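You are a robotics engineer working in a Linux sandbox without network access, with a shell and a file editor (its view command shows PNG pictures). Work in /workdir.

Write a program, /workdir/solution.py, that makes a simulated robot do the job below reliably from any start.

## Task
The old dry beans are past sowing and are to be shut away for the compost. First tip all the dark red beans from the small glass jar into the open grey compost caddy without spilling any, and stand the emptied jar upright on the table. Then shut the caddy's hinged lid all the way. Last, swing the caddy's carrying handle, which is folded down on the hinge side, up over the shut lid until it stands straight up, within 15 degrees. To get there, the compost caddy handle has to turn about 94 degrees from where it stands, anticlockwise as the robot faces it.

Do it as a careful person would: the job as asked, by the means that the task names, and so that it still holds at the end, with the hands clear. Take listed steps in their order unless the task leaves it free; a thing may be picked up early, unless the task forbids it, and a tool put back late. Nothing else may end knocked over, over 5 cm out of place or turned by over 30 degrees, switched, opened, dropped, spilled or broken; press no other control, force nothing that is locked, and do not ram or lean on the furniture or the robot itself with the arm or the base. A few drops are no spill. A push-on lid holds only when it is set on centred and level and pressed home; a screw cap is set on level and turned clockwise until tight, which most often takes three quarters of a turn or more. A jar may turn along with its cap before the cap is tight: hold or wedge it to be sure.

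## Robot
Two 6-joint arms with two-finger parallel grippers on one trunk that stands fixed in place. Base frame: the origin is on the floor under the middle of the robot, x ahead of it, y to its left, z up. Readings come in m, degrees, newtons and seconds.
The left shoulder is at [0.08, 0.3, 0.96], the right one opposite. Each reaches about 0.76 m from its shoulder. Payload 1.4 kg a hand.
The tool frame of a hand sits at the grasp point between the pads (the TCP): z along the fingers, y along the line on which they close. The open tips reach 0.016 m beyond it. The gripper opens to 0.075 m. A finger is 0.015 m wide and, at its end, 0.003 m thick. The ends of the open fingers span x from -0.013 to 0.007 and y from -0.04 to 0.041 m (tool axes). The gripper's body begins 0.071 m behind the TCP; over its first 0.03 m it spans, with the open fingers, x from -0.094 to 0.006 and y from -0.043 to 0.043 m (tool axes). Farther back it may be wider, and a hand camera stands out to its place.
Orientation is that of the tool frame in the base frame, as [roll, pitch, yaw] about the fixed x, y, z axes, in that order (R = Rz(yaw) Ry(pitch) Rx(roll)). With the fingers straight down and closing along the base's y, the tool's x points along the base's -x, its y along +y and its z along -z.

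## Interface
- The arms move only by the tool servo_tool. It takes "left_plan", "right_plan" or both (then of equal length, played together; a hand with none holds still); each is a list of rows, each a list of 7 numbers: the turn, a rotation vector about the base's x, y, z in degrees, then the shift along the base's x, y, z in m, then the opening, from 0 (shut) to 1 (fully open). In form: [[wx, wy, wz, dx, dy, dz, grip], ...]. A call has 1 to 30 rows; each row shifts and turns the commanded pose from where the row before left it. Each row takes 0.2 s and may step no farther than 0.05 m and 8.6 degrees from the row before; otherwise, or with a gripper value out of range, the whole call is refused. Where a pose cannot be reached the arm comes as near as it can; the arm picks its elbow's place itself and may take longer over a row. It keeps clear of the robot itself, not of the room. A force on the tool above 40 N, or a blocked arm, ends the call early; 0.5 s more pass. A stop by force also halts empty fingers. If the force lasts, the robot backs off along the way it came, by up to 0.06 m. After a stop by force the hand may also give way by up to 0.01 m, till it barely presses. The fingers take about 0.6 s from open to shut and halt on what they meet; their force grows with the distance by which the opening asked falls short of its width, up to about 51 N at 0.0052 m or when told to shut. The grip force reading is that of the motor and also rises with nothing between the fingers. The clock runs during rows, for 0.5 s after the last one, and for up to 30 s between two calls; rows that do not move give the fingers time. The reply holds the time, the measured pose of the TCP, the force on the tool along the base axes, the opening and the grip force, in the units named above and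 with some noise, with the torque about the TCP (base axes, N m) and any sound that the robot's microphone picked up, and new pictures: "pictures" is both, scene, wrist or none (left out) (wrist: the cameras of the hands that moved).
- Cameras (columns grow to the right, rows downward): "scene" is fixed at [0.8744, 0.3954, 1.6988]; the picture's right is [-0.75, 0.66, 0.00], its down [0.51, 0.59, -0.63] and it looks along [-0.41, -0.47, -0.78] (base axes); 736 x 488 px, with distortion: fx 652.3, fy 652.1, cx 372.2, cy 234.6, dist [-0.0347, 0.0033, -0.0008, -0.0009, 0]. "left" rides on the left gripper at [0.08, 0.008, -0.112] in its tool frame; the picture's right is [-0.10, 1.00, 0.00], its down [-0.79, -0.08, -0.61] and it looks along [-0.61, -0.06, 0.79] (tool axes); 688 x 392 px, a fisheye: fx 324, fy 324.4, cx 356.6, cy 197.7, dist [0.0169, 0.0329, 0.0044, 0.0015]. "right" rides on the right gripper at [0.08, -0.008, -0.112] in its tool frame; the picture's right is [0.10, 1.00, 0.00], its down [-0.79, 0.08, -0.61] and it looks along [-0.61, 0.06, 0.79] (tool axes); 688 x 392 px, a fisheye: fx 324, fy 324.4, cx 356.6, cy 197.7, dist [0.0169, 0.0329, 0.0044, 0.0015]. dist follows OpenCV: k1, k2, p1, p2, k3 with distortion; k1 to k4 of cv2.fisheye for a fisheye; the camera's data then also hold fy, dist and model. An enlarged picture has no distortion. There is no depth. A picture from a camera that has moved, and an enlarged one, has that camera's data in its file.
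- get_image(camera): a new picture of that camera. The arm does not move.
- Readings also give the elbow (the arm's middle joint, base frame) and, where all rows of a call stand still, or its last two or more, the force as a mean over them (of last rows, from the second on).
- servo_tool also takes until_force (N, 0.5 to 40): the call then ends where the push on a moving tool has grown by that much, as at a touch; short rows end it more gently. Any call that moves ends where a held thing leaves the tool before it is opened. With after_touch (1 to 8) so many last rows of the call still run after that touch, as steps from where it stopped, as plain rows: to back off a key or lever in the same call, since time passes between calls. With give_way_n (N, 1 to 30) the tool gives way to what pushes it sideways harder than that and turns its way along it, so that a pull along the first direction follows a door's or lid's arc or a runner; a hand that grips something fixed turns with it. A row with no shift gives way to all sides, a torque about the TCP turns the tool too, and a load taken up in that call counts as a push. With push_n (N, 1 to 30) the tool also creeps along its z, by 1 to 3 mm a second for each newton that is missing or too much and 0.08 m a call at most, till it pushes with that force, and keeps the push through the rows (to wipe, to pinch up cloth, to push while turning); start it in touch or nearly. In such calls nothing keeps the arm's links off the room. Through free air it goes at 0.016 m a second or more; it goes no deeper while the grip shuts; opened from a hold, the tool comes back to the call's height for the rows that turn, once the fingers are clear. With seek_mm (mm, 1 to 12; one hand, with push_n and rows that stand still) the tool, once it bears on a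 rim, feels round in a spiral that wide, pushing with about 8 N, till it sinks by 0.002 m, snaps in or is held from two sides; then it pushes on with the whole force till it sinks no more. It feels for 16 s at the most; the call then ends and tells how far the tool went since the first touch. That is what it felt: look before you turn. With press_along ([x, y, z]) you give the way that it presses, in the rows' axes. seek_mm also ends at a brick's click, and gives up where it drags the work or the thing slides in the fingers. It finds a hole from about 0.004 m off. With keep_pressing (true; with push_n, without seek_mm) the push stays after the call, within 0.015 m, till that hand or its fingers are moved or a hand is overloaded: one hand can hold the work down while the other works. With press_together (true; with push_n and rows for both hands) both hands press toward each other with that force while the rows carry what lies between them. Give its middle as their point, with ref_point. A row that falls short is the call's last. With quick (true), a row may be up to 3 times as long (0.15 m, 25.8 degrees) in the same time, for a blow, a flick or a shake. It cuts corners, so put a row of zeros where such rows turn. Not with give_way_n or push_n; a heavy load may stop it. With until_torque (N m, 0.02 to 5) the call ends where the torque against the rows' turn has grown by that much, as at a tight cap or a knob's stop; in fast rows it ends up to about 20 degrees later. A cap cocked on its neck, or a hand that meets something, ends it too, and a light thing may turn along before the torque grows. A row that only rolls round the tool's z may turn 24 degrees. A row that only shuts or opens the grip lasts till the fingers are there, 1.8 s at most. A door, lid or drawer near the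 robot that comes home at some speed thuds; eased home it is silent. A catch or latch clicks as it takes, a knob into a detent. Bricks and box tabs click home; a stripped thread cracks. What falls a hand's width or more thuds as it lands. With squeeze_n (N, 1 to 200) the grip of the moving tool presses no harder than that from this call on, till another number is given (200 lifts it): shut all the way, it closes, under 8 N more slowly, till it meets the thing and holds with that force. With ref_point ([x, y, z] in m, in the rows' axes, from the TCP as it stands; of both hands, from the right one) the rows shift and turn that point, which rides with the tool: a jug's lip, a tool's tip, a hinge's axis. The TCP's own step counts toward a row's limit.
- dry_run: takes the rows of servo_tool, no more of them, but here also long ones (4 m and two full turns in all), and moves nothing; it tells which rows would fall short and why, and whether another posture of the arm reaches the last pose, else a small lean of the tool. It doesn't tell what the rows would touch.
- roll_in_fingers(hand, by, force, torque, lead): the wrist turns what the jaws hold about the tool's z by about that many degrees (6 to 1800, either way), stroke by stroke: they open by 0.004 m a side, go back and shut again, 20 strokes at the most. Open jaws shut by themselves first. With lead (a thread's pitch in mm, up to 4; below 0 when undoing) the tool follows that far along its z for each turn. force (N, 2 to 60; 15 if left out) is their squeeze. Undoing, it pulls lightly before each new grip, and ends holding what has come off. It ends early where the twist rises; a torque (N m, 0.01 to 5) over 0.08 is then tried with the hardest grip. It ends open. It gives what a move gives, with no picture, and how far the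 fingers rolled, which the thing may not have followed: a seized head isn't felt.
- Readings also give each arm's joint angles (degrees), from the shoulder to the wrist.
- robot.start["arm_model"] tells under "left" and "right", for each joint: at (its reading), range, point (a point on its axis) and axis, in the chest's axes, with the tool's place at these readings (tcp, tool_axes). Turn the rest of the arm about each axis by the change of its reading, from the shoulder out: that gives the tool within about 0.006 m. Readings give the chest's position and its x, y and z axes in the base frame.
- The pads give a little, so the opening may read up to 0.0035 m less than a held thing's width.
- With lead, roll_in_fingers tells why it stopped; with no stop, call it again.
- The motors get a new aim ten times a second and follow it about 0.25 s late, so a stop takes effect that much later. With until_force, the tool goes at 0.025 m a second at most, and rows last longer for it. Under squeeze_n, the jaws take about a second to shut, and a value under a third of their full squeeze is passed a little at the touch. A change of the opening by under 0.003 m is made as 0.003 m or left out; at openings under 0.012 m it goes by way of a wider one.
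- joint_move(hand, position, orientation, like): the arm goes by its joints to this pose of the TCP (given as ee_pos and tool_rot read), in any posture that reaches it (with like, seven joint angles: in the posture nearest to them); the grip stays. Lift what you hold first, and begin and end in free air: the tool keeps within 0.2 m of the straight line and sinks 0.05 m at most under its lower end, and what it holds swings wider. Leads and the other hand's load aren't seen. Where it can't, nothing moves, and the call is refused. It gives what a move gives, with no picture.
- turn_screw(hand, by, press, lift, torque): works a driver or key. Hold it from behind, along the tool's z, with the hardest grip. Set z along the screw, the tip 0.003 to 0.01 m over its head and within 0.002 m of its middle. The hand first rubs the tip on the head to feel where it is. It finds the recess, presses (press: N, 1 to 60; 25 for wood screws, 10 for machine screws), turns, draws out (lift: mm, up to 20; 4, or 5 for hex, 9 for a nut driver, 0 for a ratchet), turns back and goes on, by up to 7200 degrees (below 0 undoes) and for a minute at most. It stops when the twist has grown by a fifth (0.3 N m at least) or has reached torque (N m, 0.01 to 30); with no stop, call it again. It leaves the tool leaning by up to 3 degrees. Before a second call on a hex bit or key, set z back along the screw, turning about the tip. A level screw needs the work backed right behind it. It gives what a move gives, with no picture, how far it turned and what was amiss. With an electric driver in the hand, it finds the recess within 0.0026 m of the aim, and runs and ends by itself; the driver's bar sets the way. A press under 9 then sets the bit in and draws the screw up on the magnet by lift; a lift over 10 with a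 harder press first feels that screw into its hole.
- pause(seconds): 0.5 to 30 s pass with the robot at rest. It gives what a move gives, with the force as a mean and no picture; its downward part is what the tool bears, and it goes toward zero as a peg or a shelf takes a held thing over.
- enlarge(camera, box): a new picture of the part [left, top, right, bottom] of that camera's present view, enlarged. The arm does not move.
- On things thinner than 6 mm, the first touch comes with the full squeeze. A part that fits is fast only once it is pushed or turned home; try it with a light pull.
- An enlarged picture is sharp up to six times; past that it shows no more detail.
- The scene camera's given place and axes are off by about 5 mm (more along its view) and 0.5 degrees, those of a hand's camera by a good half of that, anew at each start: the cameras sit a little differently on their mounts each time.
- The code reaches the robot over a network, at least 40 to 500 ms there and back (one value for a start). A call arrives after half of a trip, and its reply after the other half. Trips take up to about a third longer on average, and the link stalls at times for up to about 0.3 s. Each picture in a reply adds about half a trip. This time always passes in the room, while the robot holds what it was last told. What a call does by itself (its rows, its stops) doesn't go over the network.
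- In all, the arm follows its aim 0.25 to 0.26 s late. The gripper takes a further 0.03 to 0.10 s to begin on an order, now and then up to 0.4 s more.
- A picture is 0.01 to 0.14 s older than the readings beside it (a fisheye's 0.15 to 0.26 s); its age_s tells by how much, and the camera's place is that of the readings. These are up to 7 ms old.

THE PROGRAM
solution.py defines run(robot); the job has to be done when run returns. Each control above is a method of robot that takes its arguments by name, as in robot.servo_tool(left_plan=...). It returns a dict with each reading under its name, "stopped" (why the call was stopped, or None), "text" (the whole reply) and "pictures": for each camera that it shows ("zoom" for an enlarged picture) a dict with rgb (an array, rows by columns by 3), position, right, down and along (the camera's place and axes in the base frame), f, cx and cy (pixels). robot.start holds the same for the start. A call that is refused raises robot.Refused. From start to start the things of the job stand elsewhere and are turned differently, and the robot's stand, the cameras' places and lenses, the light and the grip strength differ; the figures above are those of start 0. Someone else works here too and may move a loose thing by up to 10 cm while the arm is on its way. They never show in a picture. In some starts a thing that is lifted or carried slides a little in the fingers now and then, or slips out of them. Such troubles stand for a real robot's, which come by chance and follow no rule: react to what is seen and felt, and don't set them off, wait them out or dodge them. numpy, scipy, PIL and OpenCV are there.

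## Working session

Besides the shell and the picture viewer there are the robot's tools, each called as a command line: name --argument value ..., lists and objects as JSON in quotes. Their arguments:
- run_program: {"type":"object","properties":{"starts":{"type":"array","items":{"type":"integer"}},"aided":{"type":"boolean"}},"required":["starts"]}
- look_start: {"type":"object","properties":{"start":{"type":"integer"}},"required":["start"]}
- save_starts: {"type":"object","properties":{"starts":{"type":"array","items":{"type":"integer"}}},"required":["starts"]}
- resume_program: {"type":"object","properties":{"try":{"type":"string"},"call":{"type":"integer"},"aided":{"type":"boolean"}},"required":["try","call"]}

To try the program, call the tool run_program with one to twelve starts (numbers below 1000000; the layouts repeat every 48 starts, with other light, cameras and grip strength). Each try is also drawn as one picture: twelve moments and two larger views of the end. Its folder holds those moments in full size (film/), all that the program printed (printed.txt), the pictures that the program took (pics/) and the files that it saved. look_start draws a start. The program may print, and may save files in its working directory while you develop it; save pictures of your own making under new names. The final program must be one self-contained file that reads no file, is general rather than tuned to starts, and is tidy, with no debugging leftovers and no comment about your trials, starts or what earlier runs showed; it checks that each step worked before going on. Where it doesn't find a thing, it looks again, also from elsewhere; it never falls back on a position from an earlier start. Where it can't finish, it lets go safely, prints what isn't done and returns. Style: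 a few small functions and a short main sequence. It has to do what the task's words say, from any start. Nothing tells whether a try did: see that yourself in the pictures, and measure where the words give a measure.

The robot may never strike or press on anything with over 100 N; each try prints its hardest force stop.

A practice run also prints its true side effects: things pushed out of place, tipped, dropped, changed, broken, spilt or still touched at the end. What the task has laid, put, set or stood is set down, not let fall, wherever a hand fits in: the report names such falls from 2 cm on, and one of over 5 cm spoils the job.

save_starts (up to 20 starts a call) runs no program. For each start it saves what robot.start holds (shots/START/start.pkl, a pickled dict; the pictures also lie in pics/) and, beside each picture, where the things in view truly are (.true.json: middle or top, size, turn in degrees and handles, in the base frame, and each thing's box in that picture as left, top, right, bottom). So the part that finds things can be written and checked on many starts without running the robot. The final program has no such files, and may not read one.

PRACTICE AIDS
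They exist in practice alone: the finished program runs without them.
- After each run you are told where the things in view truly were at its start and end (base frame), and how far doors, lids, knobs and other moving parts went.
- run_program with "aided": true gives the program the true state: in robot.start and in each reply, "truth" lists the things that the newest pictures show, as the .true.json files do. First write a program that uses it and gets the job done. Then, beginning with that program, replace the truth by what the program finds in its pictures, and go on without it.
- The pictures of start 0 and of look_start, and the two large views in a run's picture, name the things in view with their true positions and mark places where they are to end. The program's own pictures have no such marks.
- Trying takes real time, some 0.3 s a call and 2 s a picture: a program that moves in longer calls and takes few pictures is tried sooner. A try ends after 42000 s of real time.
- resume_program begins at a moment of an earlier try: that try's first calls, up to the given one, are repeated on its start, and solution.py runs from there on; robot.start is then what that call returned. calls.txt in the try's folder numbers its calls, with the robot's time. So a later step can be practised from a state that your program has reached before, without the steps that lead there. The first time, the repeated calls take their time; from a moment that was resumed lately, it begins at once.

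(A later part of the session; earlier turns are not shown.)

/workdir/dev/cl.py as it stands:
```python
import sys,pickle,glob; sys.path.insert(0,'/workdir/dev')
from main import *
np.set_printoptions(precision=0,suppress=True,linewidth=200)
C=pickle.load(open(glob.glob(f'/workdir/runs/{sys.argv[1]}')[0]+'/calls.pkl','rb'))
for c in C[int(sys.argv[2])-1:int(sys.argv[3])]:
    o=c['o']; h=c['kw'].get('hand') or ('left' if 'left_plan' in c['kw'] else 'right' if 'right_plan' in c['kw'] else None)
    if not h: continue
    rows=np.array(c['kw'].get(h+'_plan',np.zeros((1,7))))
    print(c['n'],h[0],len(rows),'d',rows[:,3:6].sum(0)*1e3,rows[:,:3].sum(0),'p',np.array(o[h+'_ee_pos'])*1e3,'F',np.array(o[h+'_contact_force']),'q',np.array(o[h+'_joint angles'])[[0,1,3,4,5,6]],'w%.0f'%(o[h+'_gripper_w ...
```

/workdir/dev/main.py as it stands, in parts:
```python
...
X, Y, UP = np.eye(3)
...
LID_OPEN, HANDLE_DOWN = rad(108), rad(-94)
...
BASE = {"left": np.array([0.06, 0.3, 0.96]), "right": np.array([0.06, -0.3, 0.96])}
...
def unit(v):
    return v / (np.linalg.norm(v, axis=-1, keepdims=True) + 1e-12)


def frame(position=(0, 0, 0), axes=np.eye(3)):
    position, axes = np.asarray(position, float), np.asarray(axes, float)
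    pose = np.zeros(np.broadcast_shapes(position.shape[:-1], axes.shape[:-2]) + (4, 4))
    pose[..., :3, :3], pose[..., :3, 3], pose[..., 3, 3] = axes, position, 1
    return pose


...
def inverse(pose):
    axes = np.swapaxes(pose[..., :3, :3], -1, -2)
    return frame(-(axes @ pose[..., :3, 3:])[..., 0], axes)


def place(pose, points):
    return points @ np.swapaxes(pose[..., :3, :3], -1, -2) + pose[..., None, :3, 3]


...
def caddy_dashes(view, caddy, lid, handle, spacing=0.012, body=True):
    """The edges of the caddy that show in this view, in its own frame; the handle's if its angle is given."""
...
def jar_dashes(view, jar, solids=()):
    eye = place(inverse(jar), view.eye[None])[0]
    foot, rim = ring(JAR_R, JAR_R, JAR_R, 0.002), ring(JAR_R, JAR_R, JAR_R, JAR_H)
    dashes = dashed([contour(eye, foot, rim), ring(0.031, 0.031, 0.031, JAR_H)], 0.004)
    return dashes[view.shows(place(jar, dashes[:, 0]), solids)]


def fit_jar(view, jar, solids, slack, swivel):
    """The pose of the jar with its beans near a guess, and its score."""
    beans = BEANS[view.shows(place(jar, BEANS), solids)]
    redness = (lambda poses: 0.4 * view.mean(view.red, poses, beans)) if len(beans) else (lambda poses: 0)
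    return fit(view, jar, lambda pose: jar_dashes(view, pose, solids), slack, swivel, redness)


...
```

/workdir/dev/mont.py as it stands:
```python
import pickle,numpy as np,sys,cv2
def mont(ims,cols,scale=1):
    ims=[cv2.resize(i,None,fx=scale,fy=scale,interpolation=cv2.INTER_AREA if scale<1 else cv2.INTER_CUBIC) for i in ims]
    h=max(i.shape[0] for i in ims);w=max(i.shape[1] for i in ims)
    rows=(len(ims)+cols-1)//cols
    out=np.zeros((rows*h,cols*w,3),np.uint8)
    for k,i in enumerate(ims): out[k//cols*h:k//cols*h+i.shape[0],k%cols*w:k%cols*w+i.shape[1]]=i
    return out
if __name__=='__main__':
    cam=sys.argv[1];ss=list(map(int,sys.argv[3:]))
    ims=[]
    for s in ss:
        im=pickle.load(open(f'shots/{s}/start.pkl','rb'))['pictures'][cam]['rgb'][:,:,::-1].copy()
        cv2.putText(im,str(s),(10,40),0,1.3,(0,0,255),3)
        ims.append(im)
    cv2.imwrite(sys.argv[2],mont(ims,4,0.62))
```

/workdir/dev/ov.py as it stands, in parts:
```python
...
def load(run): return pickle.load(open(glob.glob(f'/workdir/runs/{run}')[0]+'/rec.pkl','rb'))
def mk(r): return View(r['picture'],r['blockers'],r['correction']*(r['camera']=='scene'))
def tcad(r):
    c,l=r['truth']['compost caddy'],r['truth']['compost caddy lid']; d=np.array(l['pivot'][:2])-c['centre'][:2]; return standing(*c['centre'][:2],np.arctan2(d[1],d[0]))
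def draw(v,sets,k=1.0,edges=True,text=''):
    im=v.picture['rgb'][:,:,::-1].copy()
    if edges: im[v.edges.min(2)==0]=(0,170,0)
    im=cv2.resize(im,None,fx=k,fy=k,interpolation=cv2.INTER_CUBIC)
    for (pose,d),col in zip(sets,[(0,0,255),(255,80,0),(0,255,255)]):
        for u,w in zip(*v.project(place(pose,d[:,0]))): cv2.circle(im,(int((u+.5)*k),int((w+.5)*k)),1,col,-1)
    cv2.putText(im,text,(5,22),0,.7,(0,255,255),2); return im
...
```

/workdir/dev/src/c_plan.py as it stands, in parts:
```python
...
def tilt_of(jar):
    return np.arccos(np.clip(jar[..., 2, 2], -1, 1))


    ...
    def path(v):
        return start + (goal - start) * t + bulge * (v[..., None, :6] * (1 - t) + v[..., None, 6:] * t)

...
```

```bash
cd /workdir; cat runs/022_start22/log.txt
```

```text
go [ 746.  -482.3  912.2] [ 60.   60.7 -15.4] aim [ 61.  60. -16.] [-8.9  1.9  1. ]  4.3
e45 [ 770.2 -488.6  916.6] [67.7 45.5 -8.9] aim [68.5 45.  -8.5] [-17.4   5.2  -0.1]  6.2
    [ 770.8 -488.7  917.2] [67.8 45.3 -8.7] aim [68.5 45.  -8.5] [-10.1   2.3  -0.9]  7.1
    [ 770.8 -488.7  917.2] [67.8 45.2 -8.7] aim [68.5 45.  -8.5] [-9.4  2.7  0.7]  8.0
e40 [ 776.  -490.3  917.9] [70.2 40.3 -6.2] aim [71. 40. -6.] [-16.9   5.   -0.2]  9.5
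    [ 776.  -490.3  918.5] [70.2 40.2 -6.1] aim [71. 40. -6.] [-9.5  3.   0. ]  10.4
    [ 776.  -490.3  918.5] [70.2 40.2 -6.1] aim [71. 40. -6.] [-10.2   2.5   0.4]  11.3
e36 [ 779.6 -491.6  918.1] [72.2 36.3 -4.2] aim [73. 36. -4.] [-12.2   2.7   0.5]  12.5
    [ 779.6 -491.6  918.2] [72.2 36.3 -4.2] aim [73. 36. -4.] [-9.8  2.7  0.5]  13.4
    [ 779.6 -491.7  918.2] [72.2 36.3 -4.2] aim [73. 36. -4.] [-10.6   3.   -0.1]  14.4
e33 [ 781.6 -491.9  917.3] [73.4 33.9 -3. ] aim [74.5 33.  -2.5] [-12.8   3.2   0.4]  15.5
    [ 781.6 -491.9  917.4] [73.4 33.9 -3. ] aim [74.5 33.  -2.5] [-12.5   3.3  -0.5]  16.4
    [ 781.6 -492.   917.5] [73.4 33.9 -3. ] aim [74.5 33.  -2.5] [-11.5   3.7   0.7]  17.4
e30 [ 783.8 -492.8  916.8] [75.  30.9 -1.6] aim [76. 30. -1.] [-11.6   3.7  -0.3]  18.5
    [ 783.9 -492.8  916.9] [75.  30.9 -1.6] aim [76. 30. -1.] [-13.8   4.    0. ]  19.4
    [ 783.9 -492.8  917. ] [75.  30.9 -1.6] aim [76. 30. -1.] [-12.    3.3  -0.3]  20.4
e27 [ 785.  -493.   914.5] [76.4 28.3 -0.1] aim [77.5 27.   0.5] [-13.3   3.4   0.3]  21.5
    [ 785.3 -493.1  915.2] [76.4 28.2 -0.1] aim [77.5 27.   0.5] [-12.2   4.    0.3]  22.4
    [ 785.3 -493.1  915.3] [76.4 28.2 -0.1] aim [77.5 27.   0.5] [-12.8   3.9   0.3]  23.3
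e24 [ 786.1 -493.6  914.5] [77.7 25.7  1.2] aim [79. 24.  2.] [-13.4   3.2   1.5]  24.4
    [ 786.6 -493.8  917.7] [77.7 25.3  1.3] aim [79. 24.  2.] [-10.5   3.5   0.4]  25.4
    [ 786.6 -493.8  917.7] [77.7 25.3  1.3] aim [79. 24.  2.] [-11.1   3.6   0.5]  26.3
e21 [ 783.2 -492.6  888.9] [79.8 25.   2.4] aim [80.5 21.   3.5] [ 4.2 -0.3 -2.8]  27.7
    [ 785.1 -493.1  896.1] [80.  23.8  2.6] aim [80.5 21.   3.5] [ 9.3 -1.8 -1.9]  28.6
    [ 785.1 -493.1  896.1] [80.  23.8  2.5] aim [80.5 21.   3.5] [ 8.4 -1.6 -0.1]  29.6
e24 [ 784.8 -493.   896.2] [79.5 24.7  2.1] aim [79. 24.  2.] [-3.1  0.7 -1.6]  30.7
    [ 784.8 -493.   896.4] [79.5 24.7  2.1] aim [79. 24.  2.] [-4.5  0.9 -0.6]  31.6
    [ 784.8 -493.   896.6] [79.5 24.7  2.1] aim [79. 24.  2.] [-4.2  0.6 -0.9]  32.6
e27 [ 784.5 -493.2  894.5] [79.3 25.6  1.4] aim [77.5 27.   0.5] [13.2 -3.  -1.9]  33.7
    [ 783.3 -492.8  889.4] [79.3 26.2  1.4] aim [77.5 27.   0.5] [12.7 -2.4 -1.8]  34.6
    [ 783.3 -492.9  889.5] [79.2 26.2  1.4] aim [77.5 27.   0.5] [12.1 -2.8 -1.3]  35.5
e30 [ 781.6 -492.5  894.9] [77.  30.  -0.5] aim [76. 30. -1.] [16.1 -5.  -1.6]  36.9
    [ 781.1 -492.9  892.8] [77.  30.3 -0.6] aim [76. 30. -1.] [10.1 -3.1 -1.3]  37.8
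    [ 781.1 -492.9  892.9] [77.  30.3 -0.6] aim [76. 30. -1.] [ 9.7 -2.9 -2.8]  38.7
e33 [ 780.  -492.2  896.8] [75.4 32.9 -2. ] aim [74.5 33.  -2.5] [13.8 -3.1 -0.9]  39.9
    [ 779.9 -492.1  896.4] [75.4 32.9 -2. ] aim [74.5 33.  -2.5] [10.7 -2.6 -2.3]  40.8
    [ 779.9 -492.2  896.4] [75.4 33.  -2. ] aim [74.5 33.  -2.5] [10.2 -2.4 -1.6]  41.7
e36 [ 777.9 -491.8  894.7] [74.5 35.  -2.9] aim [73. 36. -4.] [10.8 -3.1 -2.2]  42.9
    [ 777.9 -491.8  894.6] [74.5 35.  -2.9] aim [73. 36. -4.] [10.7 -3.4 -1.4]  43.9
    [ 777.9 -491.8  894.7] [74.5 35.  -2.9] aim [73. 36. -4.] [10.7 -2.4 -1.5]  44.8
e40 [ 774.5 -491.5  897.3] [72.2 39.2 -5.2] aim [71. 40. -6.] [11.3 -3.4 -0.8]  45.9
    [ 774.4 -491.5  897.2] [72.2 39.2 -5.2] aim [71. 40. -6.] [10.3 -2.  -0.6]  46.9
    [ 774.4 -491.5  897.2] [72.2 39.2 -5.2] aim [71. 40. -6.] [10.6 -2.7 -1.8]  47.8
e45 [ 769.7 -488.8  895.4] [69.9 44.2 -7.7] aim [68.5 45.  -8.5] [18.1 -4.4 -1.9]  49.2
    [ 768.7 -489.7  895.3] [69.8 44.3 -7.7] aim [68.5 45.  -8.5] [ 9.7 -2.4 -1.3]  50.1
    [ 768.7 -489.7  895.3] [69.8 44.4 -7.7] aim [68.5 45.  -8.5] [10.2 -3.1 -1.3]  51.1
e30 [ 781.9 -492.4  909.1] [74.9 32.1 -1.8] aim [76. 30. -1.] [-17.4   4.7  -0.6]  52.6
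    [ 783.2 -493.   915.2] [74.9 31.3 -1.8] aim [76. 30. -1.] [-11.9   3.1  -0.6]  53.5
    [ 783.2 -493.   915.3] [74.9 31.3 -1.8] aim [76. 30. -1.] [-11.9   3.4  -0.2]  54.4
e45 [ 771.9 -490.   905.4] [69.7 43.4 -7.9] aim [68.5 45.  -8.5] [15.9 -4.2 -1.3]  56.1
    [ 770.  -490.   899.3] [69.7 44.1 -7.9] aim [68.5 45.  -8.5] [10.4 -2.1 -1.3]  57.0
    [ 770.  -490.   899.3] [69.7 44.2 -7.9] aim [68.5 45.  -8.5] [10.1 -2.1 -0.3]  57.9
e27 [ 785.5 -494.   917.4] [75.9 29.3 -1.4] aim [77.5 27.   0.5] [-16.6   4.7  -0.2]  59.5
    [ 785.7 -494.   920. ] [75.9 28.9 -1. ] aim [77.5 27.   0.5] [-14.2   3.1   0.7]  60.4
    [ 785.7 -494.1  920. ] [75.9 28.9 -1. ] aim [77.5 27.   0.5] [-13.    3.5   1.1]  61.4
e45 [ 772.9 -490.4  905.9] [70.1 42.4 -7.4] aim [68.5 45.  -8.5] [14.4 -4.7 -0.2]  62.9
    [ 771.6 -490.3  900.6] [70.1 43.2 -7.6] aim [68.5 45.  -8.5] [11.1 -3.1 -0.2]  63.8
    [ 771.5 -490.3  900.6] [70.1 43.2 -7.6] aim [68.5 45.  -8.5] [11.6 -2.6 -1.1]  64.8
```

```bash
cd /workdir/dev; cat > g1.py <<'E'
from ov import *
import os
np.set_printoptions(precision=1,suppress=True,linewidth=200)
for run in sys.argv[1:]:
  for d in sorted(glob.glob(f'/workdir/runs/{run}')):
    if not os.path.exists(d+'/rec.pkl'): continue
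    print(d)
    for r in pickle.load(open(d+'/rec.pkl','rb')):
        if r['step']=='tip_beans' and r['camera']!='scene' and len(r['fits'])==1 and r['n']<45:
            v=mk(r); g,f,sc=r['fits'][0]; tj=np.array(r['truth']['jar of bean seeds']['centre'])
            out=unit((f[:3,3]-BASE['right'])*[1,1,0]); side=np.cross(UP,out)
            o=''
            for sw in (.06,.14,.14):
                p,s=fit_jar(v,frame(f[:3,3]),[],[.015,.015,.02],[sw,sw,0])
                e=(p[:3,3]+.043*p[:3,2]-tj)*1e3
                camh=place(inverse(p),v.eye[None])[0]
                o+=' | %.2f tilt %4.1f %4.1f e %3.0f %3.0f %3.0f camh %3.0f d%3.0f'%(s,-np.degrees(p[:3,2]@out),np.degrees(p[:3,2]@side),e@out,e@side,e[2],camh[2]*1e3,np.hypot(*camh[:2])*1e3)
            print(r['n'],o)
E
OMP_NUM_THREADS=1 python g1.py '02[01]*' '017*'
```

```text
/workdir/runs/020_start0
9  | 0.89 tilt  2.2  0.7 e  10  -3   2 camh 211 d281 | 0.87 tilt  3.6  0.8 e  10  -3   3 camh 218 d276 | 0.88 tilt  2.6  0.9 e  11  -3   2 camh 213 d280
13  | 0.82 tilt  1.3 -2.0 e   7  -6   7 camh  58 d223 | 0.84 tilt  1.9 -2.9 e   7  -6   7 camh  60 d222 | 0.82 tilt  1.4 -2.3 e   8  -6   7 camh  59 d223
17  | 0.94 tilt  0.1 -0.7 e   1  -3   7 camh  49 d177 | 0.95 tilt -1.2  0.9 e   1  -2   6 camh  45 d178 | 0.94 tilt -0.5 -0.5 e   0  -3   6 camh  48 d177
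19  | 0.99 tilt -1.2 -1.6 e  -2  -1   6 camh  36 d142 | 1.00 tilt -1.8 -1.3 e  -2  -1   6 camh  34 d141 | 1.00 tilt -2.1 -1.8 e  -2  -1   6 camh  34 d142
22  | 0.94 tilt -2.6  0.2 e  -1  -3   6 camh  34 d138 | 0.94 tilt -3.5  0.9 e  -2  -3   6 camh  31 d137 | 0.94 tilt -3.3  1.2 e  -2  -3   6 camh  32 d137
/workdir/runs/020_start1
9  | 0.82 tilt -0.0 -1.1 e  19   2  12 camh 190 d307 | 0.81 tilt  0.2 -1.1 e  20   2  12 camh 191 d307 | 0.83 tilt  0.3 -1.0 e  19   2  12 camh 191 d305
13  | 0.80 tilt  0.0 -0.2 e  11   2  19 camh  51 d217 | 0.79 tilt  0.8 -0.4 e  12   2  19 camh  54 d217 | 0.79 tilt -0.0 -0.3 e  11   2  19 camh  51 d217
15  | 0.87 tilt  0.2  0.4 e  10   4  16 camh  53 d179 | 0.87 tilt  1.2 -0.1 e  11   0  16 camh  56 d180 | 0.88 tilt  1.2  0.7 e  10   4  16 camh  56 d179
17  | 1.01 tilt  0.6  0.6 e   9   0  15 camh  43 d133 | 1.01 tilt  0.3  0.7 e   9   0  15 camh  42 d133 | 1.01 tilt  0.6  0.6 e   9   0  15 camh  43 d133
22  | 0.90 tilt -0.7 -1.3 e  14   1  18 camh  32 d141 | 0.89 tilt -0.6 -1.1 e  14   0  18 camh  33 d141 | 0.91 tilt -1.4 -0.9 e  14   0  18 camh  31 d140
32  | 0.81 tilt  3.8 -1.1 e  21   0  14 camh 206 d285 | 0.81 tilt  6.5  0.1 e  20  -0  14 camh 219 d276 | 0.81 tilt  6.8  0.5 e  20  -0  13 camh 221 d276
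36  | 0.85 tilt  0.7  0.9 e  11   1  17 camh  57 d215 | 0.85 tilt  1.5  1.0 e  12   1  17 camh  60 d215 | 0.86 tilt  1.5  1.0 e  12   1  17 camh  60 d215
38  | 0.89 tilt  0.8  0.6 e  11   0  16 camh  53 d179 | 0.90 tilt  2.4  0.3 e  10   0  16 camh  58 d178 | 0.91 tilt  2.5  0.4 e  10   0  16 camh  58 d178
40  | 0.98 tilt -0.5  0.7 e  10  -1  15 camh  42 d135 | 0.98 tilt  0.4  0.9 e  11  -1  16 camh  43 d136 | 0.98 tilt -1.9  0.0 e  10   3  15 camh  39 d135
44  | 0.99 tilt  0.2  0.8 e  10  -1  15 camh  42 d134 | 1.01 tilt  1.0  2.9 e   9  -0  15 camh  44 d132 | 0.99 tilt  0.4  2.6 e   9  -0  15 camh  43 d132
/workdir/runs/020_start12
15  | 0.92 tilt -0.8 -0.5 e   4   1   9 camh 192 d277 | 0.92 tilt -0.9 -0.4 e   4   1   9 camh 191 d277 | 0.91 tilt -1.0 -0.5 e   4   1   9 camh 192 d277
19  | 0.93 tilt -1.6  0.9 e  -3   2  11 camh  49 d226 | 0.94 tilt -1.6  0.6 e  -3   2  11 camh  50 d225 | 0.93 tilt -1.6  0.6 e  -3   2  11 camh  50 d225
21  | 1.00 tilt -1.8 -1.2 e  -4   0   9 camh  51 d179 | 1.01 tilt -2.2 -2.2 e  -5   0   9 camh  54 d179 | 1.00 tilt -2.4 -2.3 e  -5   0   9 camh  54 d179
23  | 1.03 tilt -2.1  1.5 e  -5   8  11 camh  31 d144 | 1.03 tilt -2.2  2.1 e  -5   8  11 camh  29 d144 | 1.04 tilt -2.1  1.8 e  -5   8  11 camh  30 d144
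30  | 1.10 tilt -0.3 -0.8 e  -3  -2   8 camh  44 d133 | 1.10 tilt -0.2 -1.6 e  -3  -2   8 camh  46 d133 | 1.09 tilt -1.8  0.0 e  -4  -2   7 camh  41 d133
/workdir/runs/020_start22
9  | 0.80 tilt -0.0 -2.2 e  11  -7  23 camh 175 d309 | 0.81 tilt -1.7 -2.9 e   9  -7  23 camh 166 d311 | 0.80 tilt -1.8 -2.4 e   9  -7  23 camh 166 d310
12  | 0.77 tilt -1.1 -0.1 e   7  -3  23 camh  51 d228 | 0.83 tilt  0.3 -2.5 e   6  -4  23 camh  57 d226 | 0.81 tilt  0.6 -2.6 e   6  -4  23 camh  57 d226
15  | 0.80 tilt  0.0 -0.9 e  13  -4  22 camh  46 d192 | 0.82 tilt  2.2 -1.5 e  15  -4  22 camh  54 d194 | 0.81 tilt  0.9 -1.1 e  12  -4  22 camh  49 d191
26  | 0.84 tilt  0.9  0.3 e   4 -11  25 camh 210 d288 | 0.86 tilt  2.2  0.3 e   5 -10  25 camh 217 d285 | 0.85 tilt  2.4  0.3 e   5 -10  25 camh 218 d285
35  | 0.95 tilt  1.5 -0.8 e  11  -8  23 camh  68 d235 | 0.97 tilt  0.9 -0.9 e  10  -8  23 camh  66 d234 | 0.97 tilt  1.3 -1.0 e  10  -8  23 camh  67 d234
40  | 0.74 tilt  0.5 -2.8 e  13  -3  23 camh  46 d190 | 0.76 tilt  1.1 -3.8 e  13  -3  23 camh  48 d190 | 0.75 tilt  1.6 -3.9 e  12  -3  23 camh  49 d190
/workdir/runs/020_start25
11  | 0.96 tilt  1.8 -1.2 e  -4   1   1 camh 207 d287 | 0.97 tilt  2.6 -1.2 e  -5   1   1 camh 211 d284 | 0.97 tilt  2.8 -1.1 e  -5   1   1 camh 212 d283
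15  | 0.93 tilt  1.5 -0.8 e  -2   0  -2 camh  68 d229 | 0.93 tilt  2.1 -1.2 e  -2   0  -2 camh  71 d230 | 0.93 tilt  2.2 -1.1 e  -2   0  -2 camh  71 d229
17  | 1.01 tilt -0.6 -0.4 e   1   1  -0 camh  48 d181 | 1.01 tilt -0.5 -0.7 e   1   0  -0 camh  48 d181 | 1.01 tilt -0.8 -1.4 e   1   1  -0 camh  48 d181
19  | 1.04 tilt  0.0  1.1 e   1  -2  -1 camh  43 d135 | 1.04 tilt -0.7  0.1 e   1  -2  -1 camh  41 d134 | 1.04 tilt -0.9  0.6 e   1  -2  -1 camh  40 d135
23  | 1.06 tilt -3.0 -0.4 e  -4  -3  -2 camh  34 d129 | 1.06 tilt -3.5 -0.5 e  -4  -3  -2 camh  33 d129 | 1.06 tilt -3.6 -0.6 e  -4  -3  -2 camh  33 d129
/workdir/runs/020_start30
9  | 0.90 tilt  1.9 -0.9 e   2   8   8 camh 202 d278 | 0.90 tilt  2.0 -0.7 e   2   8   9 camh 203 d278 | 0.89 tilt  1.8 -0.8 e   3   8   8 camh 203 d280
13  | 0.95 tilt  0.3 -0.2 e   2   3   9 camh  57 d226 | 0.94 tilt  0.4 -0.3 e   1   3   9 camh  57 d226 | 0.95 tilt -0.7 -0.4 e  -1   4   9 camh  53 d224
15  | 0.97 tilt -0.7 -0.2 e  -1   0   9 camh  48 d179 | 0.97 tilt -1.1 -0.1 e  -2   0   9 camh  46 d179 | 0.97 tilt -1.0 -0.4 e  -2   0   9 camh  47 d179
17  | 1.01 tilt -1.2 -0.7 e  -1   1   9 camh  38 d135 | 1.01 tilt -2.0 -1.0 e  -1   2   9 camh  36 d135 | 1.02 tilt -2.3 -1.4 e  -1   2   9 camh  35 d135
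21  | 1.05 tilt -0.6  0.4 e  -2   3   8 camh  40 d130 | 1.07 tilt -1.6  0.3 e  -2   3   8 camh  38 d130 | 1.07 tilt -1.4  0.6 e  -3   3   8 camh  38 d130
/workdir/runs/021_start22
9  | 0.81 tilt -1.3 -2.1 e   9  -7  21 camh 170 d311 | 0.81 tilt -1.2 -2.7 e  10  -7  21 camh 171 d311 | 0.80 tilt -1.4 -2.7 e   8  -7  22 camh 169 d310
13  | 0.86 tilt  3.7 -1.5 e   5  -5  24 camh  66 d224 | 0.86 tilt  6.1 -1.2 e   3  -5  25 camh  74 d222 | 0.87 tilt  4.6 -1.5 e   4  -5  24 camh  69 d224
16  | 0.77 tilt  0.2 -0.2 e   9   2  21 camh  46 d190 | 0.77 tilt  3.7 -3.6 e  11  -2  23 camh  57 d191 | 0.77 tilt  3.5 -3.5 e  11  -2  23 camh  56 d191
24  | 0.86 tilt  0.4 -0.3 e  20  -7  23 camh  24 d167 | 0.88 tilt -1.4  0.0 e  21  -8  23 camh  19 d166 | 0.86 tilt -1.6 -0.0 e  20  -8  23 camh  18 d166
29  | 0.91 tilt  0.5 -0.7 e  27  -4  24 camh  34 d170 | 0.95 tilt  2.3 -4.8 e  24  -7  23 camh  40 d167 | 0.94 tilt  2.0 -4.7 e  25  -7  23 camh  39 d167
/workdir/runs/017_start35
9  | 0.86 tilt -1.3  0.1 e   5  -1  -7 camh 200 d294 | 0.86 tilt -1.5  0.4 e   4  -0  -7 camh 199 d293 | 0.86 tilt -1.4  0.1 e   5  -1  -7 camh 200 d294
13  | 0.81 tilt -2.0 -1.4 e  12   3  -5 camh  49 d235 | 0.85 tilt -3.3 -2.1 e  12   3  -5 camh  44 d235 | 0.84 tilt -3.3 -1.8 e  11   4  -5 camh  44 d234
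16  | 0.91 tilt -1.2  0.5 e   7   2  -3 camh  42 d174 | 0.95 tilt -4.3 -0.3 e   7   2  -2 camh  32 d174 | 0.96 tilt -4.1 -0.3 e   7   2  -2 camh  33 d174
18  | 0.91 tilt -0.5 -0.9 e  11  -0   1 camh  35 d136 | 0.97 tilt -5.2 -0.1 e   7  -1  -0 camh  26 d132 | 0.97 tilt -5.4 -0.5 e   7  -1  -0 camh  25 d132
25  | 0.93 tilt -1.0 -1.8 e   8  -1   2 camh  35 d135 | 0.99 tilt -5.9  0.3 e   7  -1   1 camh  25 d132 | 0.96 tilt -3.9  0.2 e   5  -1  -0 camh  30 d131
```

```bash
cd /workdir/dev; cat > g2.py <<'E'
from ov import *
ims=[]
for run,ns in (('021*22',(24,29,31)),('020*25',(19,23,26))):
    for r in load(run):
        if r['camera']!='scene' and r['n'] in ns:
            v=mk(r); sets=[]
            if r['fits']: g,f,sc=r['fits'][0]; sets=[(f,jar_dashes(v,f))]
            tip=np.array([[[x,y,z]]*2 for y in(-.033,.033) for x in (-.013,.007) for z in(0,.016)])
            ims.append(draw(v,sets+[(r['pose'],tip)],1.3,edges=False,text='%s %d'%(run,r['n'])))
            print(run,r['n'],r['truth']['jar of bean seeds'])
cv2.imwrite('v.png',mont(ims,2))
E
python g2.py
```

```text
021*22 24 {'name': 'jar of bean seeds', 'centre': [0.82, -0.293, 0.783], 'size': [0.068, 0.066, 0.085], 'yaw': -1.0, 'tilt': 0, 'foot_top_z': [0.74, 0.825]}
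021*22 29 {'name': 'jar of bean seeds', 'centre': [0.821, -0.296, 0.783], 'size': [0.068, 0.066, 0.085], 'yaw': -1.0, 'tilt': 1, 'foot_top_z': [0.74, 0.826]}
021*22 31 {'name': 'jar of bean seeds', 'centre': [0.823, -0.296, 0.783], 'size': [0.068, 0.066, 0.085], 'yaw': -1.0, 'tilt': 0, 'foot_top_z': [0.74, 0.826]}
020*25 19 {'name': 'jar of bean seeds', 'centre': [0.605, -0.033, 0.783], 'size': [0.068, 0.066, 0.085], 'yaw': -177.0, 'tilt': 0, 'foot_top_z': [0.74, 0.825]}
020*25 23 {'name': 'jar of bean seeds', 'centre': [0.605, -0.034, 0.783], 'size': [0.068, 0.066, 0.085], 'yaw': -178.0, 'tilt': 0, 'foot_top_z': [0.74, 0.825]}
```

View /workdir/dev/v.png

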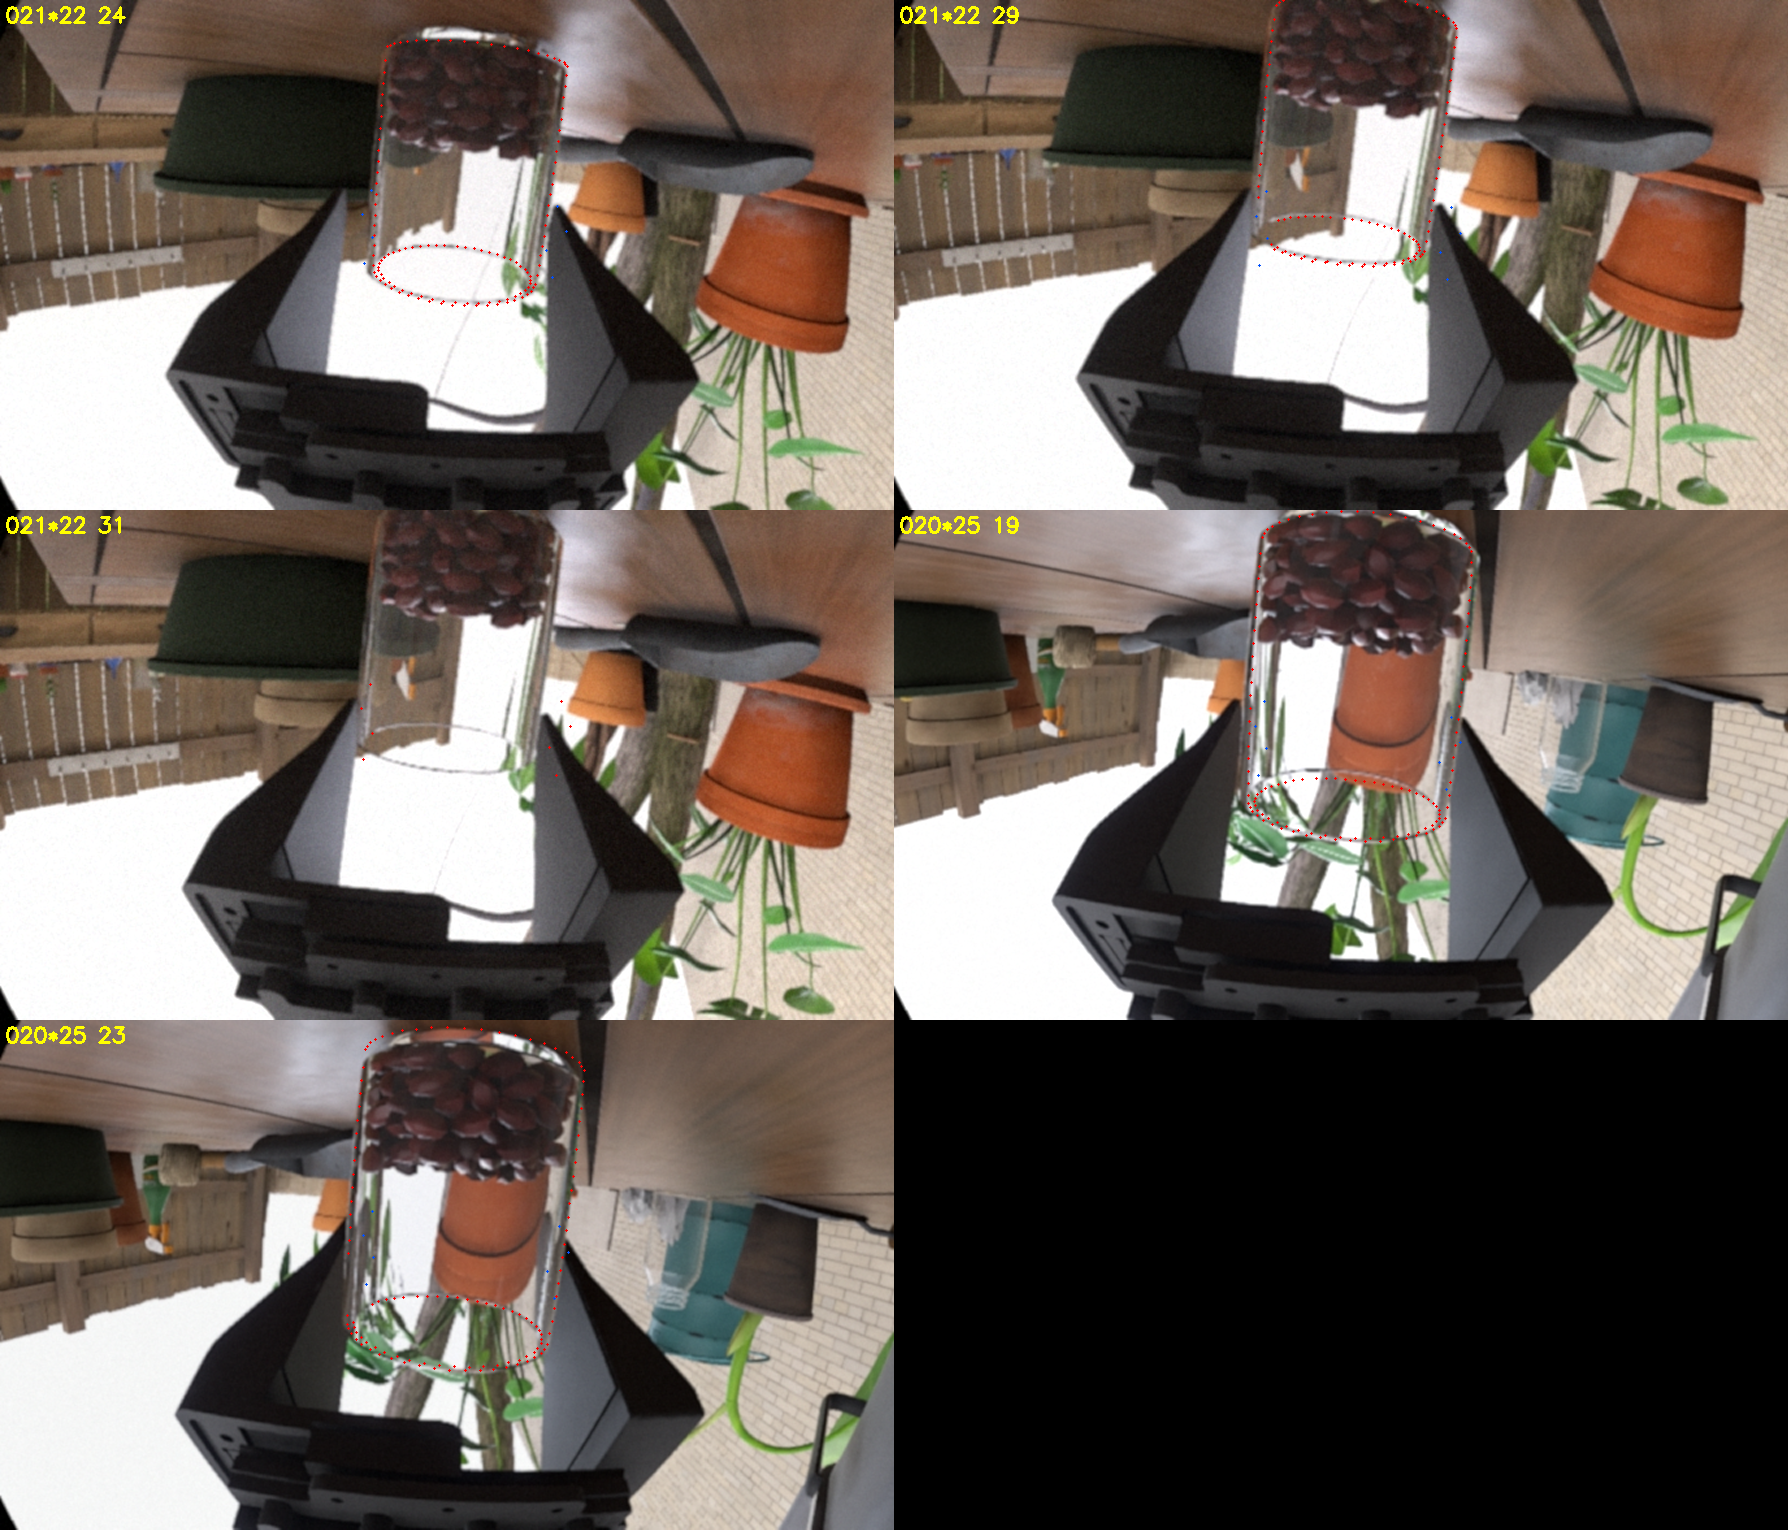

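```bash
cd /workdir/dev; cat > g3.py <<'E'
from ov import *
ims=[]
for run in ('020*t0','020*t1','020*25','020*30'):
    R=[r for r in load(run) if r['camera']!='scene' and r['held'] is not None and r['step']=='tip_beans']
    for r in R[-5:-1]:
            v=mk(r); c=r['caddy']; t=tcad(r)
            ims.append(draw(v,[(c,caddy_dashes(v,c,LID_OPEN,HANDLE_DOWN,.006)),(r['held'],jar_dashes(v,r['held']))],.72,edges=False,text='%s %d tilt %.0f'%(run,r['n'],np.degrees(tilt_of(r['held'])))))
cv2.imwrite('v.png',mont(ims,4))
E
python g3.py; grep -h "grip right 0 " ../runs/0[12]*/log.txt | awk '{print $NF}' | tr '\n' ' '
```

```text
0.0656 0.0147 0.0668 0.0 0.0657 0.0652 0.0 0.0 0.0 0.0 0.0666 0.067 0.0672 0.0659 0.0655 0.0658 
```

View /workdir/dev/v.png

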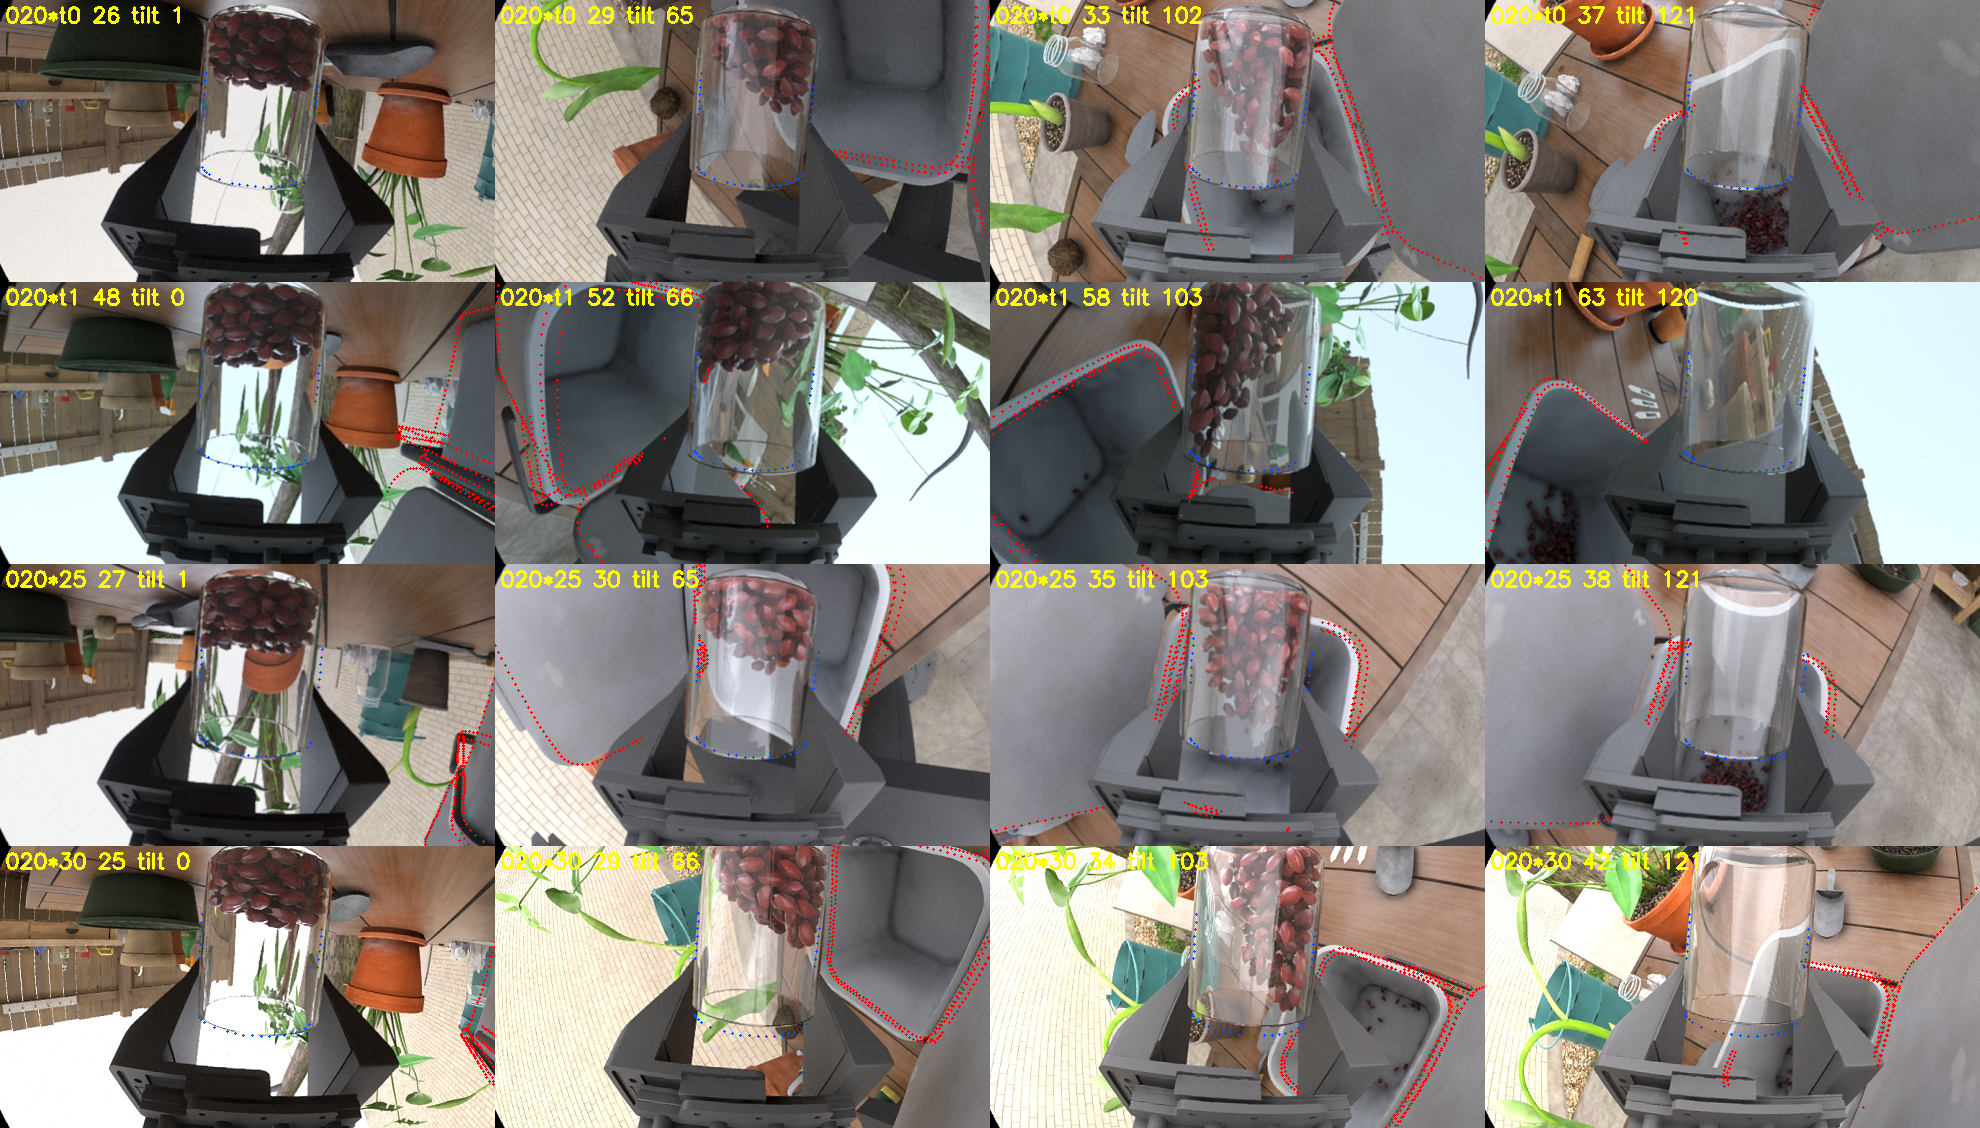

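```bash
cd /workdir/dev; grep -n "" ../runs/020_start1/log.txt | sed -n '/shut_lid/,$p' | cut -c1-260 | head -40; echo; grep -n "!" ../runs/020_start25/log.txt | cut -c1-420 | head; for r in 020_start0 020_start30 020_start25 017_start35; do sed -n '/== shut_lid/,/== raise/p' ../runs/$r/log.txt | cut -c1-150; done
```

```text
66:168.9 == shut_lid call 83
67:168.9 update [0, 0] caddy [14  3  0  0] jar [-3  1 15] scores [0.53]
68:168.9 plan_lid left 3.5
69:168.9 plan_lid right 3.0
70:172.2 grip right 0 -> 0.0
71:172.2 route right gap 26 table 174 0.5s
72:180.3 update [0, 0] caddy [19  4  0 -1] jar [-3  1 15] scores [0.52]
73:192.4    ! 92 ['heard: click', 'stops so far: 1', 'stopped in row 7 (right hand): the arm was blocked (hand on something outside); the commanded pose is now the measured one']
74:192.4 HITCH shut_lid the right arm stopped: stopped in row 7 (right hand): the arm was blocked (hand on something outside); the commanded pose is now the measured one
75:192.4 == shut_lid call 92
76:192.4 update [0, 0] caddy [19  5  0 -1] jar [-3  1 15] scores [0.43, 0.43, 0.43, 0.25, 0.28, 0.27, 0.28]
77:192.4 plan_lid left 3.4
78:192.4 plan_lid right 3.0
79:196.9    ! 94 ['stops so far: 1']
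80:196.9 grip right 0 -> 0.0
81:196.9 route right gap 18 table 180 0.5s
82:202.8    ! 95 ['stops so far: 1']
83:202.8 update [0, 0] caddy [15  4  0 -1] jar [-3  1 15] scores [0.47]
84:209.3    ! 97 ['stops so far: 1']
85:212.4    ! 98 ['stops so far: 1']
86:214.2    ! 99 ['stops so far: 1']
87:216.2    ! 100 ['stops so far: 1']
88:219.2    ! 101 ['stops so far: 2', 'stopped in row 9 (right hand): the arm was blocked (hand on something outside); the commanded pose is now the measured one']
89:219.2 HITCH shut_lid the right arm stopped: stopped in row 9 (right hand): the arm was blocked (hand on something outside); the commanded pose is now the measured one
90:219.2 == shut_lid call 101
91:219.2 update [1, 0] caddy [18  3  0  0] jar [-3  1 15] scores [0.07, 0.47, 0.47, 0.28, 0.37, 0.44, 0.29]
92:219.2 plan_lid left 2.1
93:219.2 plan_lid right 161.4
94:219.2 route right gap -1 table 148 0.4s
95:227.4    ! 103 ['stops so far: 2']
96:232.2    ! 104 ['stops so far: 2']
97:233.2    ! 105 ['stops so far: 2']
98:234.8    ! 106 ['stops so far: 2']
99:234.8 grip left 0 -> 0.0
100:234.8 route left gap 83 table 223 0.4s
101:241.6    ! 107 ['stops so far: 2']
102:241.6 update [1, 0] caddy [18  5  0  1] jar [-3  1 15] scores [0.12, 0.5, 0.51, 0.5, 0.34, 0.37, 0.34]
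103:241.6 HITCH shut_lid the caddy has moved
104:241.6 == shut_lid call 108
105:241.6 update [0, 0] caddy [14  5  0  0] jar [-3  1 15] scores [0.52]

4:  7.9    ! 2 ["left hand out of reach, approached as far as the arm can: row 4 (row 4: the arm can't take that pose from this posture; short by 0.009 m and 1.0 degrees)"]
57:137.7    ! 65 ['heard: click']
103:226.1    ! 116 ["left hand out of reach, approached as far as the arm can: row 4 (row 4: the arm would meet the robot's body; short by 0.004 m and 0.0 degrees)"]
105:228.2    ! 118 ["left hand out of reach, approached as far as the arm can: row 2 (row 2: the arm would meet the robot's body; short by 0.009 m and 0.0 degrees)"]
132:296.0    ! 153 ["left hand out of reach, approached as far as the arm can: row 10 (row 10: the arm would meet the robot's body; short by 0.007 m and 2.0 degrees)"]
132.6 == shut_lid call 52
132.6 update [0, 0] caddy [10 -3  0  0] jar [2 1 5] scores [0.54]
132.6 plan_lid left 2.8
132.6 plan_lid right 2.4
137.0 grip right 0 -> 0.0
137.0 route right gap 35 table 216 0.4s
143.7 update [0, 0] caddy [10 -3  0  0] jar [2 1 5] scores [0.54]
154.4    ! 59 ['heard: click']
157.5 == raise_handle call 60
135.2 == shut_lid call 61
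135.2 update [0, 0] caddy [-3 -4  0  1] jar [-19  -5   8] scores [0.51]
135.2 plan_lid left 2.1
135.2 plan_lid right 3.2
138.8 grip left 0 -> 0.0
138.8 route left gap 35 table 223 0.5s
147.4 update [0, 0] caddy [-2 -5  0  1] jar [-19  -5   8] scores [0.52]
159.1    ! 70 ['heard: click']
162.2 == raise_handle call 71
117.2 == shut_lid call 57
117.2 update [0, 0] caddy [ 0 -8  0  0] jar [-28 -14  -2] scores [0.51]
117.2 plan_lid left 1.9
117.2 plan_lid right 24.6
121.0 grip left 0 -> 0.0
121.0 route left gap 37 table 223 0.4s
127.5 update [0, 0] caddy [ 0 -8  0  0] jar [-28 -14  -2] scores [0.5]
137.7    ! 65 ['heard: click']
140.1 == raise_handle call 66
126.8 == shut_lid call 51
126.8 update [np.False_, np.False_] caddy [ 7 -5  0  0] jar [8 1 2] scores [np.float64(0.54)]
126.8 plan_lid left 2.2
126.8 plan_lid right 2.8
130.9 grip left 0 -> 0.0
130.9 route left gap 37 table 223 0.4s
137.3 update [np.False_, np.False_] caddy [ 7 -5  0  0] jar [8 1 2] scores [np.float64(0.54)]
147.8    ! 58 ['heard: click']
150.7 == raise_handle call 59
```

```bash
cd /workdir/dev; python cl.py '020*t1' 84 102 | cut -c1-200; echo;  python cl.py '020*t0' 54 60| cut -c1-200; echo; python cl.py '020*25' 1 3| cut -c1-200;  python cl.py '020*25' 110 120| cut -c1-200; python - <<'E'
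import pickle
C=pickle.load(open('/workdir/runs/020_start1/calls.pkl','rb'))
for c in C[86:102]:
    t=c['truth']; print(c['n'],t['compost caddy']['centre'],t['compost caddy']['yaw'],t['compost caddy'].get('tilt'),t['compost caddy lid']['now'])
print(C[91]['o']['text'])
E
```

```text
Traceback (most recent call last):
  File "/workdir/dev/cl.py", line 4, in <module>
    C=pickle.load(open(glob.glob(f'/workdir/runs/{sys.argv[1]}')[0]+'/calls.pkl','rb'))
                  ~~~~^^^^^^^^^^^^^^^^^^^^^^^^^^^^^^^^^^^^^^^^^^^^^^^^^^^^^^^^^^^^^^^^
FileNotFoundError: [Errno 2] No such file or directory: '/workdir/runs/020_start1/calls.pkl'
Traceback (most recent call last):
  File "/workdir/dev/cl.py", line 4, in <module>
    C=pickle.load(open(glob.glob(f'/workdir/runs/{sys.argv[1]}')[0]+'/calls.pkl','rb'))
                  ~~~~^^^^^^^^^^^^^^^^^^^^^^^^^^^^^^^^^^^^^^^^^^^^^^^^^^^^^^^^^^^^^^^^
FileNotFoundError: [Errno 2] No such file or directory: '/workdir/runs/020_start0/calls.pkl'
Traceback (most recent call last):
  File "/workdir/dev/cl.py", line 4, in <module>
    C=pickle.load(open(glob.glob(f'/workdir/runs/{sys.argv[1]}')[0]+'/calls.pkl','rb'))
                  ~~~~^^^^^^^^^^^^^^^^^^^^^^^^^^^^^^^^^^^^^^^^^^^^^^^^^^^^^^^^^^^^^^^^
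FileNotFoundError: [Errno 2] No such file or directory: '/workdir/runs/020_start25/calls.pkl'
Traceback (most recent call last):
  File "/workdir/dev/cl.py", line 4, in <module>
    C=pickle.load(open(glob.glob(f'/workdir/runs/{sys.argv[1]}')[0]+'/calls.pkl','rb'))
                  ~~~~^^^^^^^^^^^^^^^^^^^^^^^^^^^^^^^^^^^^^^^^^^^^^^^^^^^^^^^^^^^^^^^^
FileNotFoundError: [Errno 2] No such file or directory: '/workdir/runs/020_start25/calls.pkl'
Traceback (most recent call last):
  File "<stdin>", line 2, in <module>
FileNotFoundError: [Errno 2] No such file or directory: '/workdir/runs/020_start1/calls.pkl'
```

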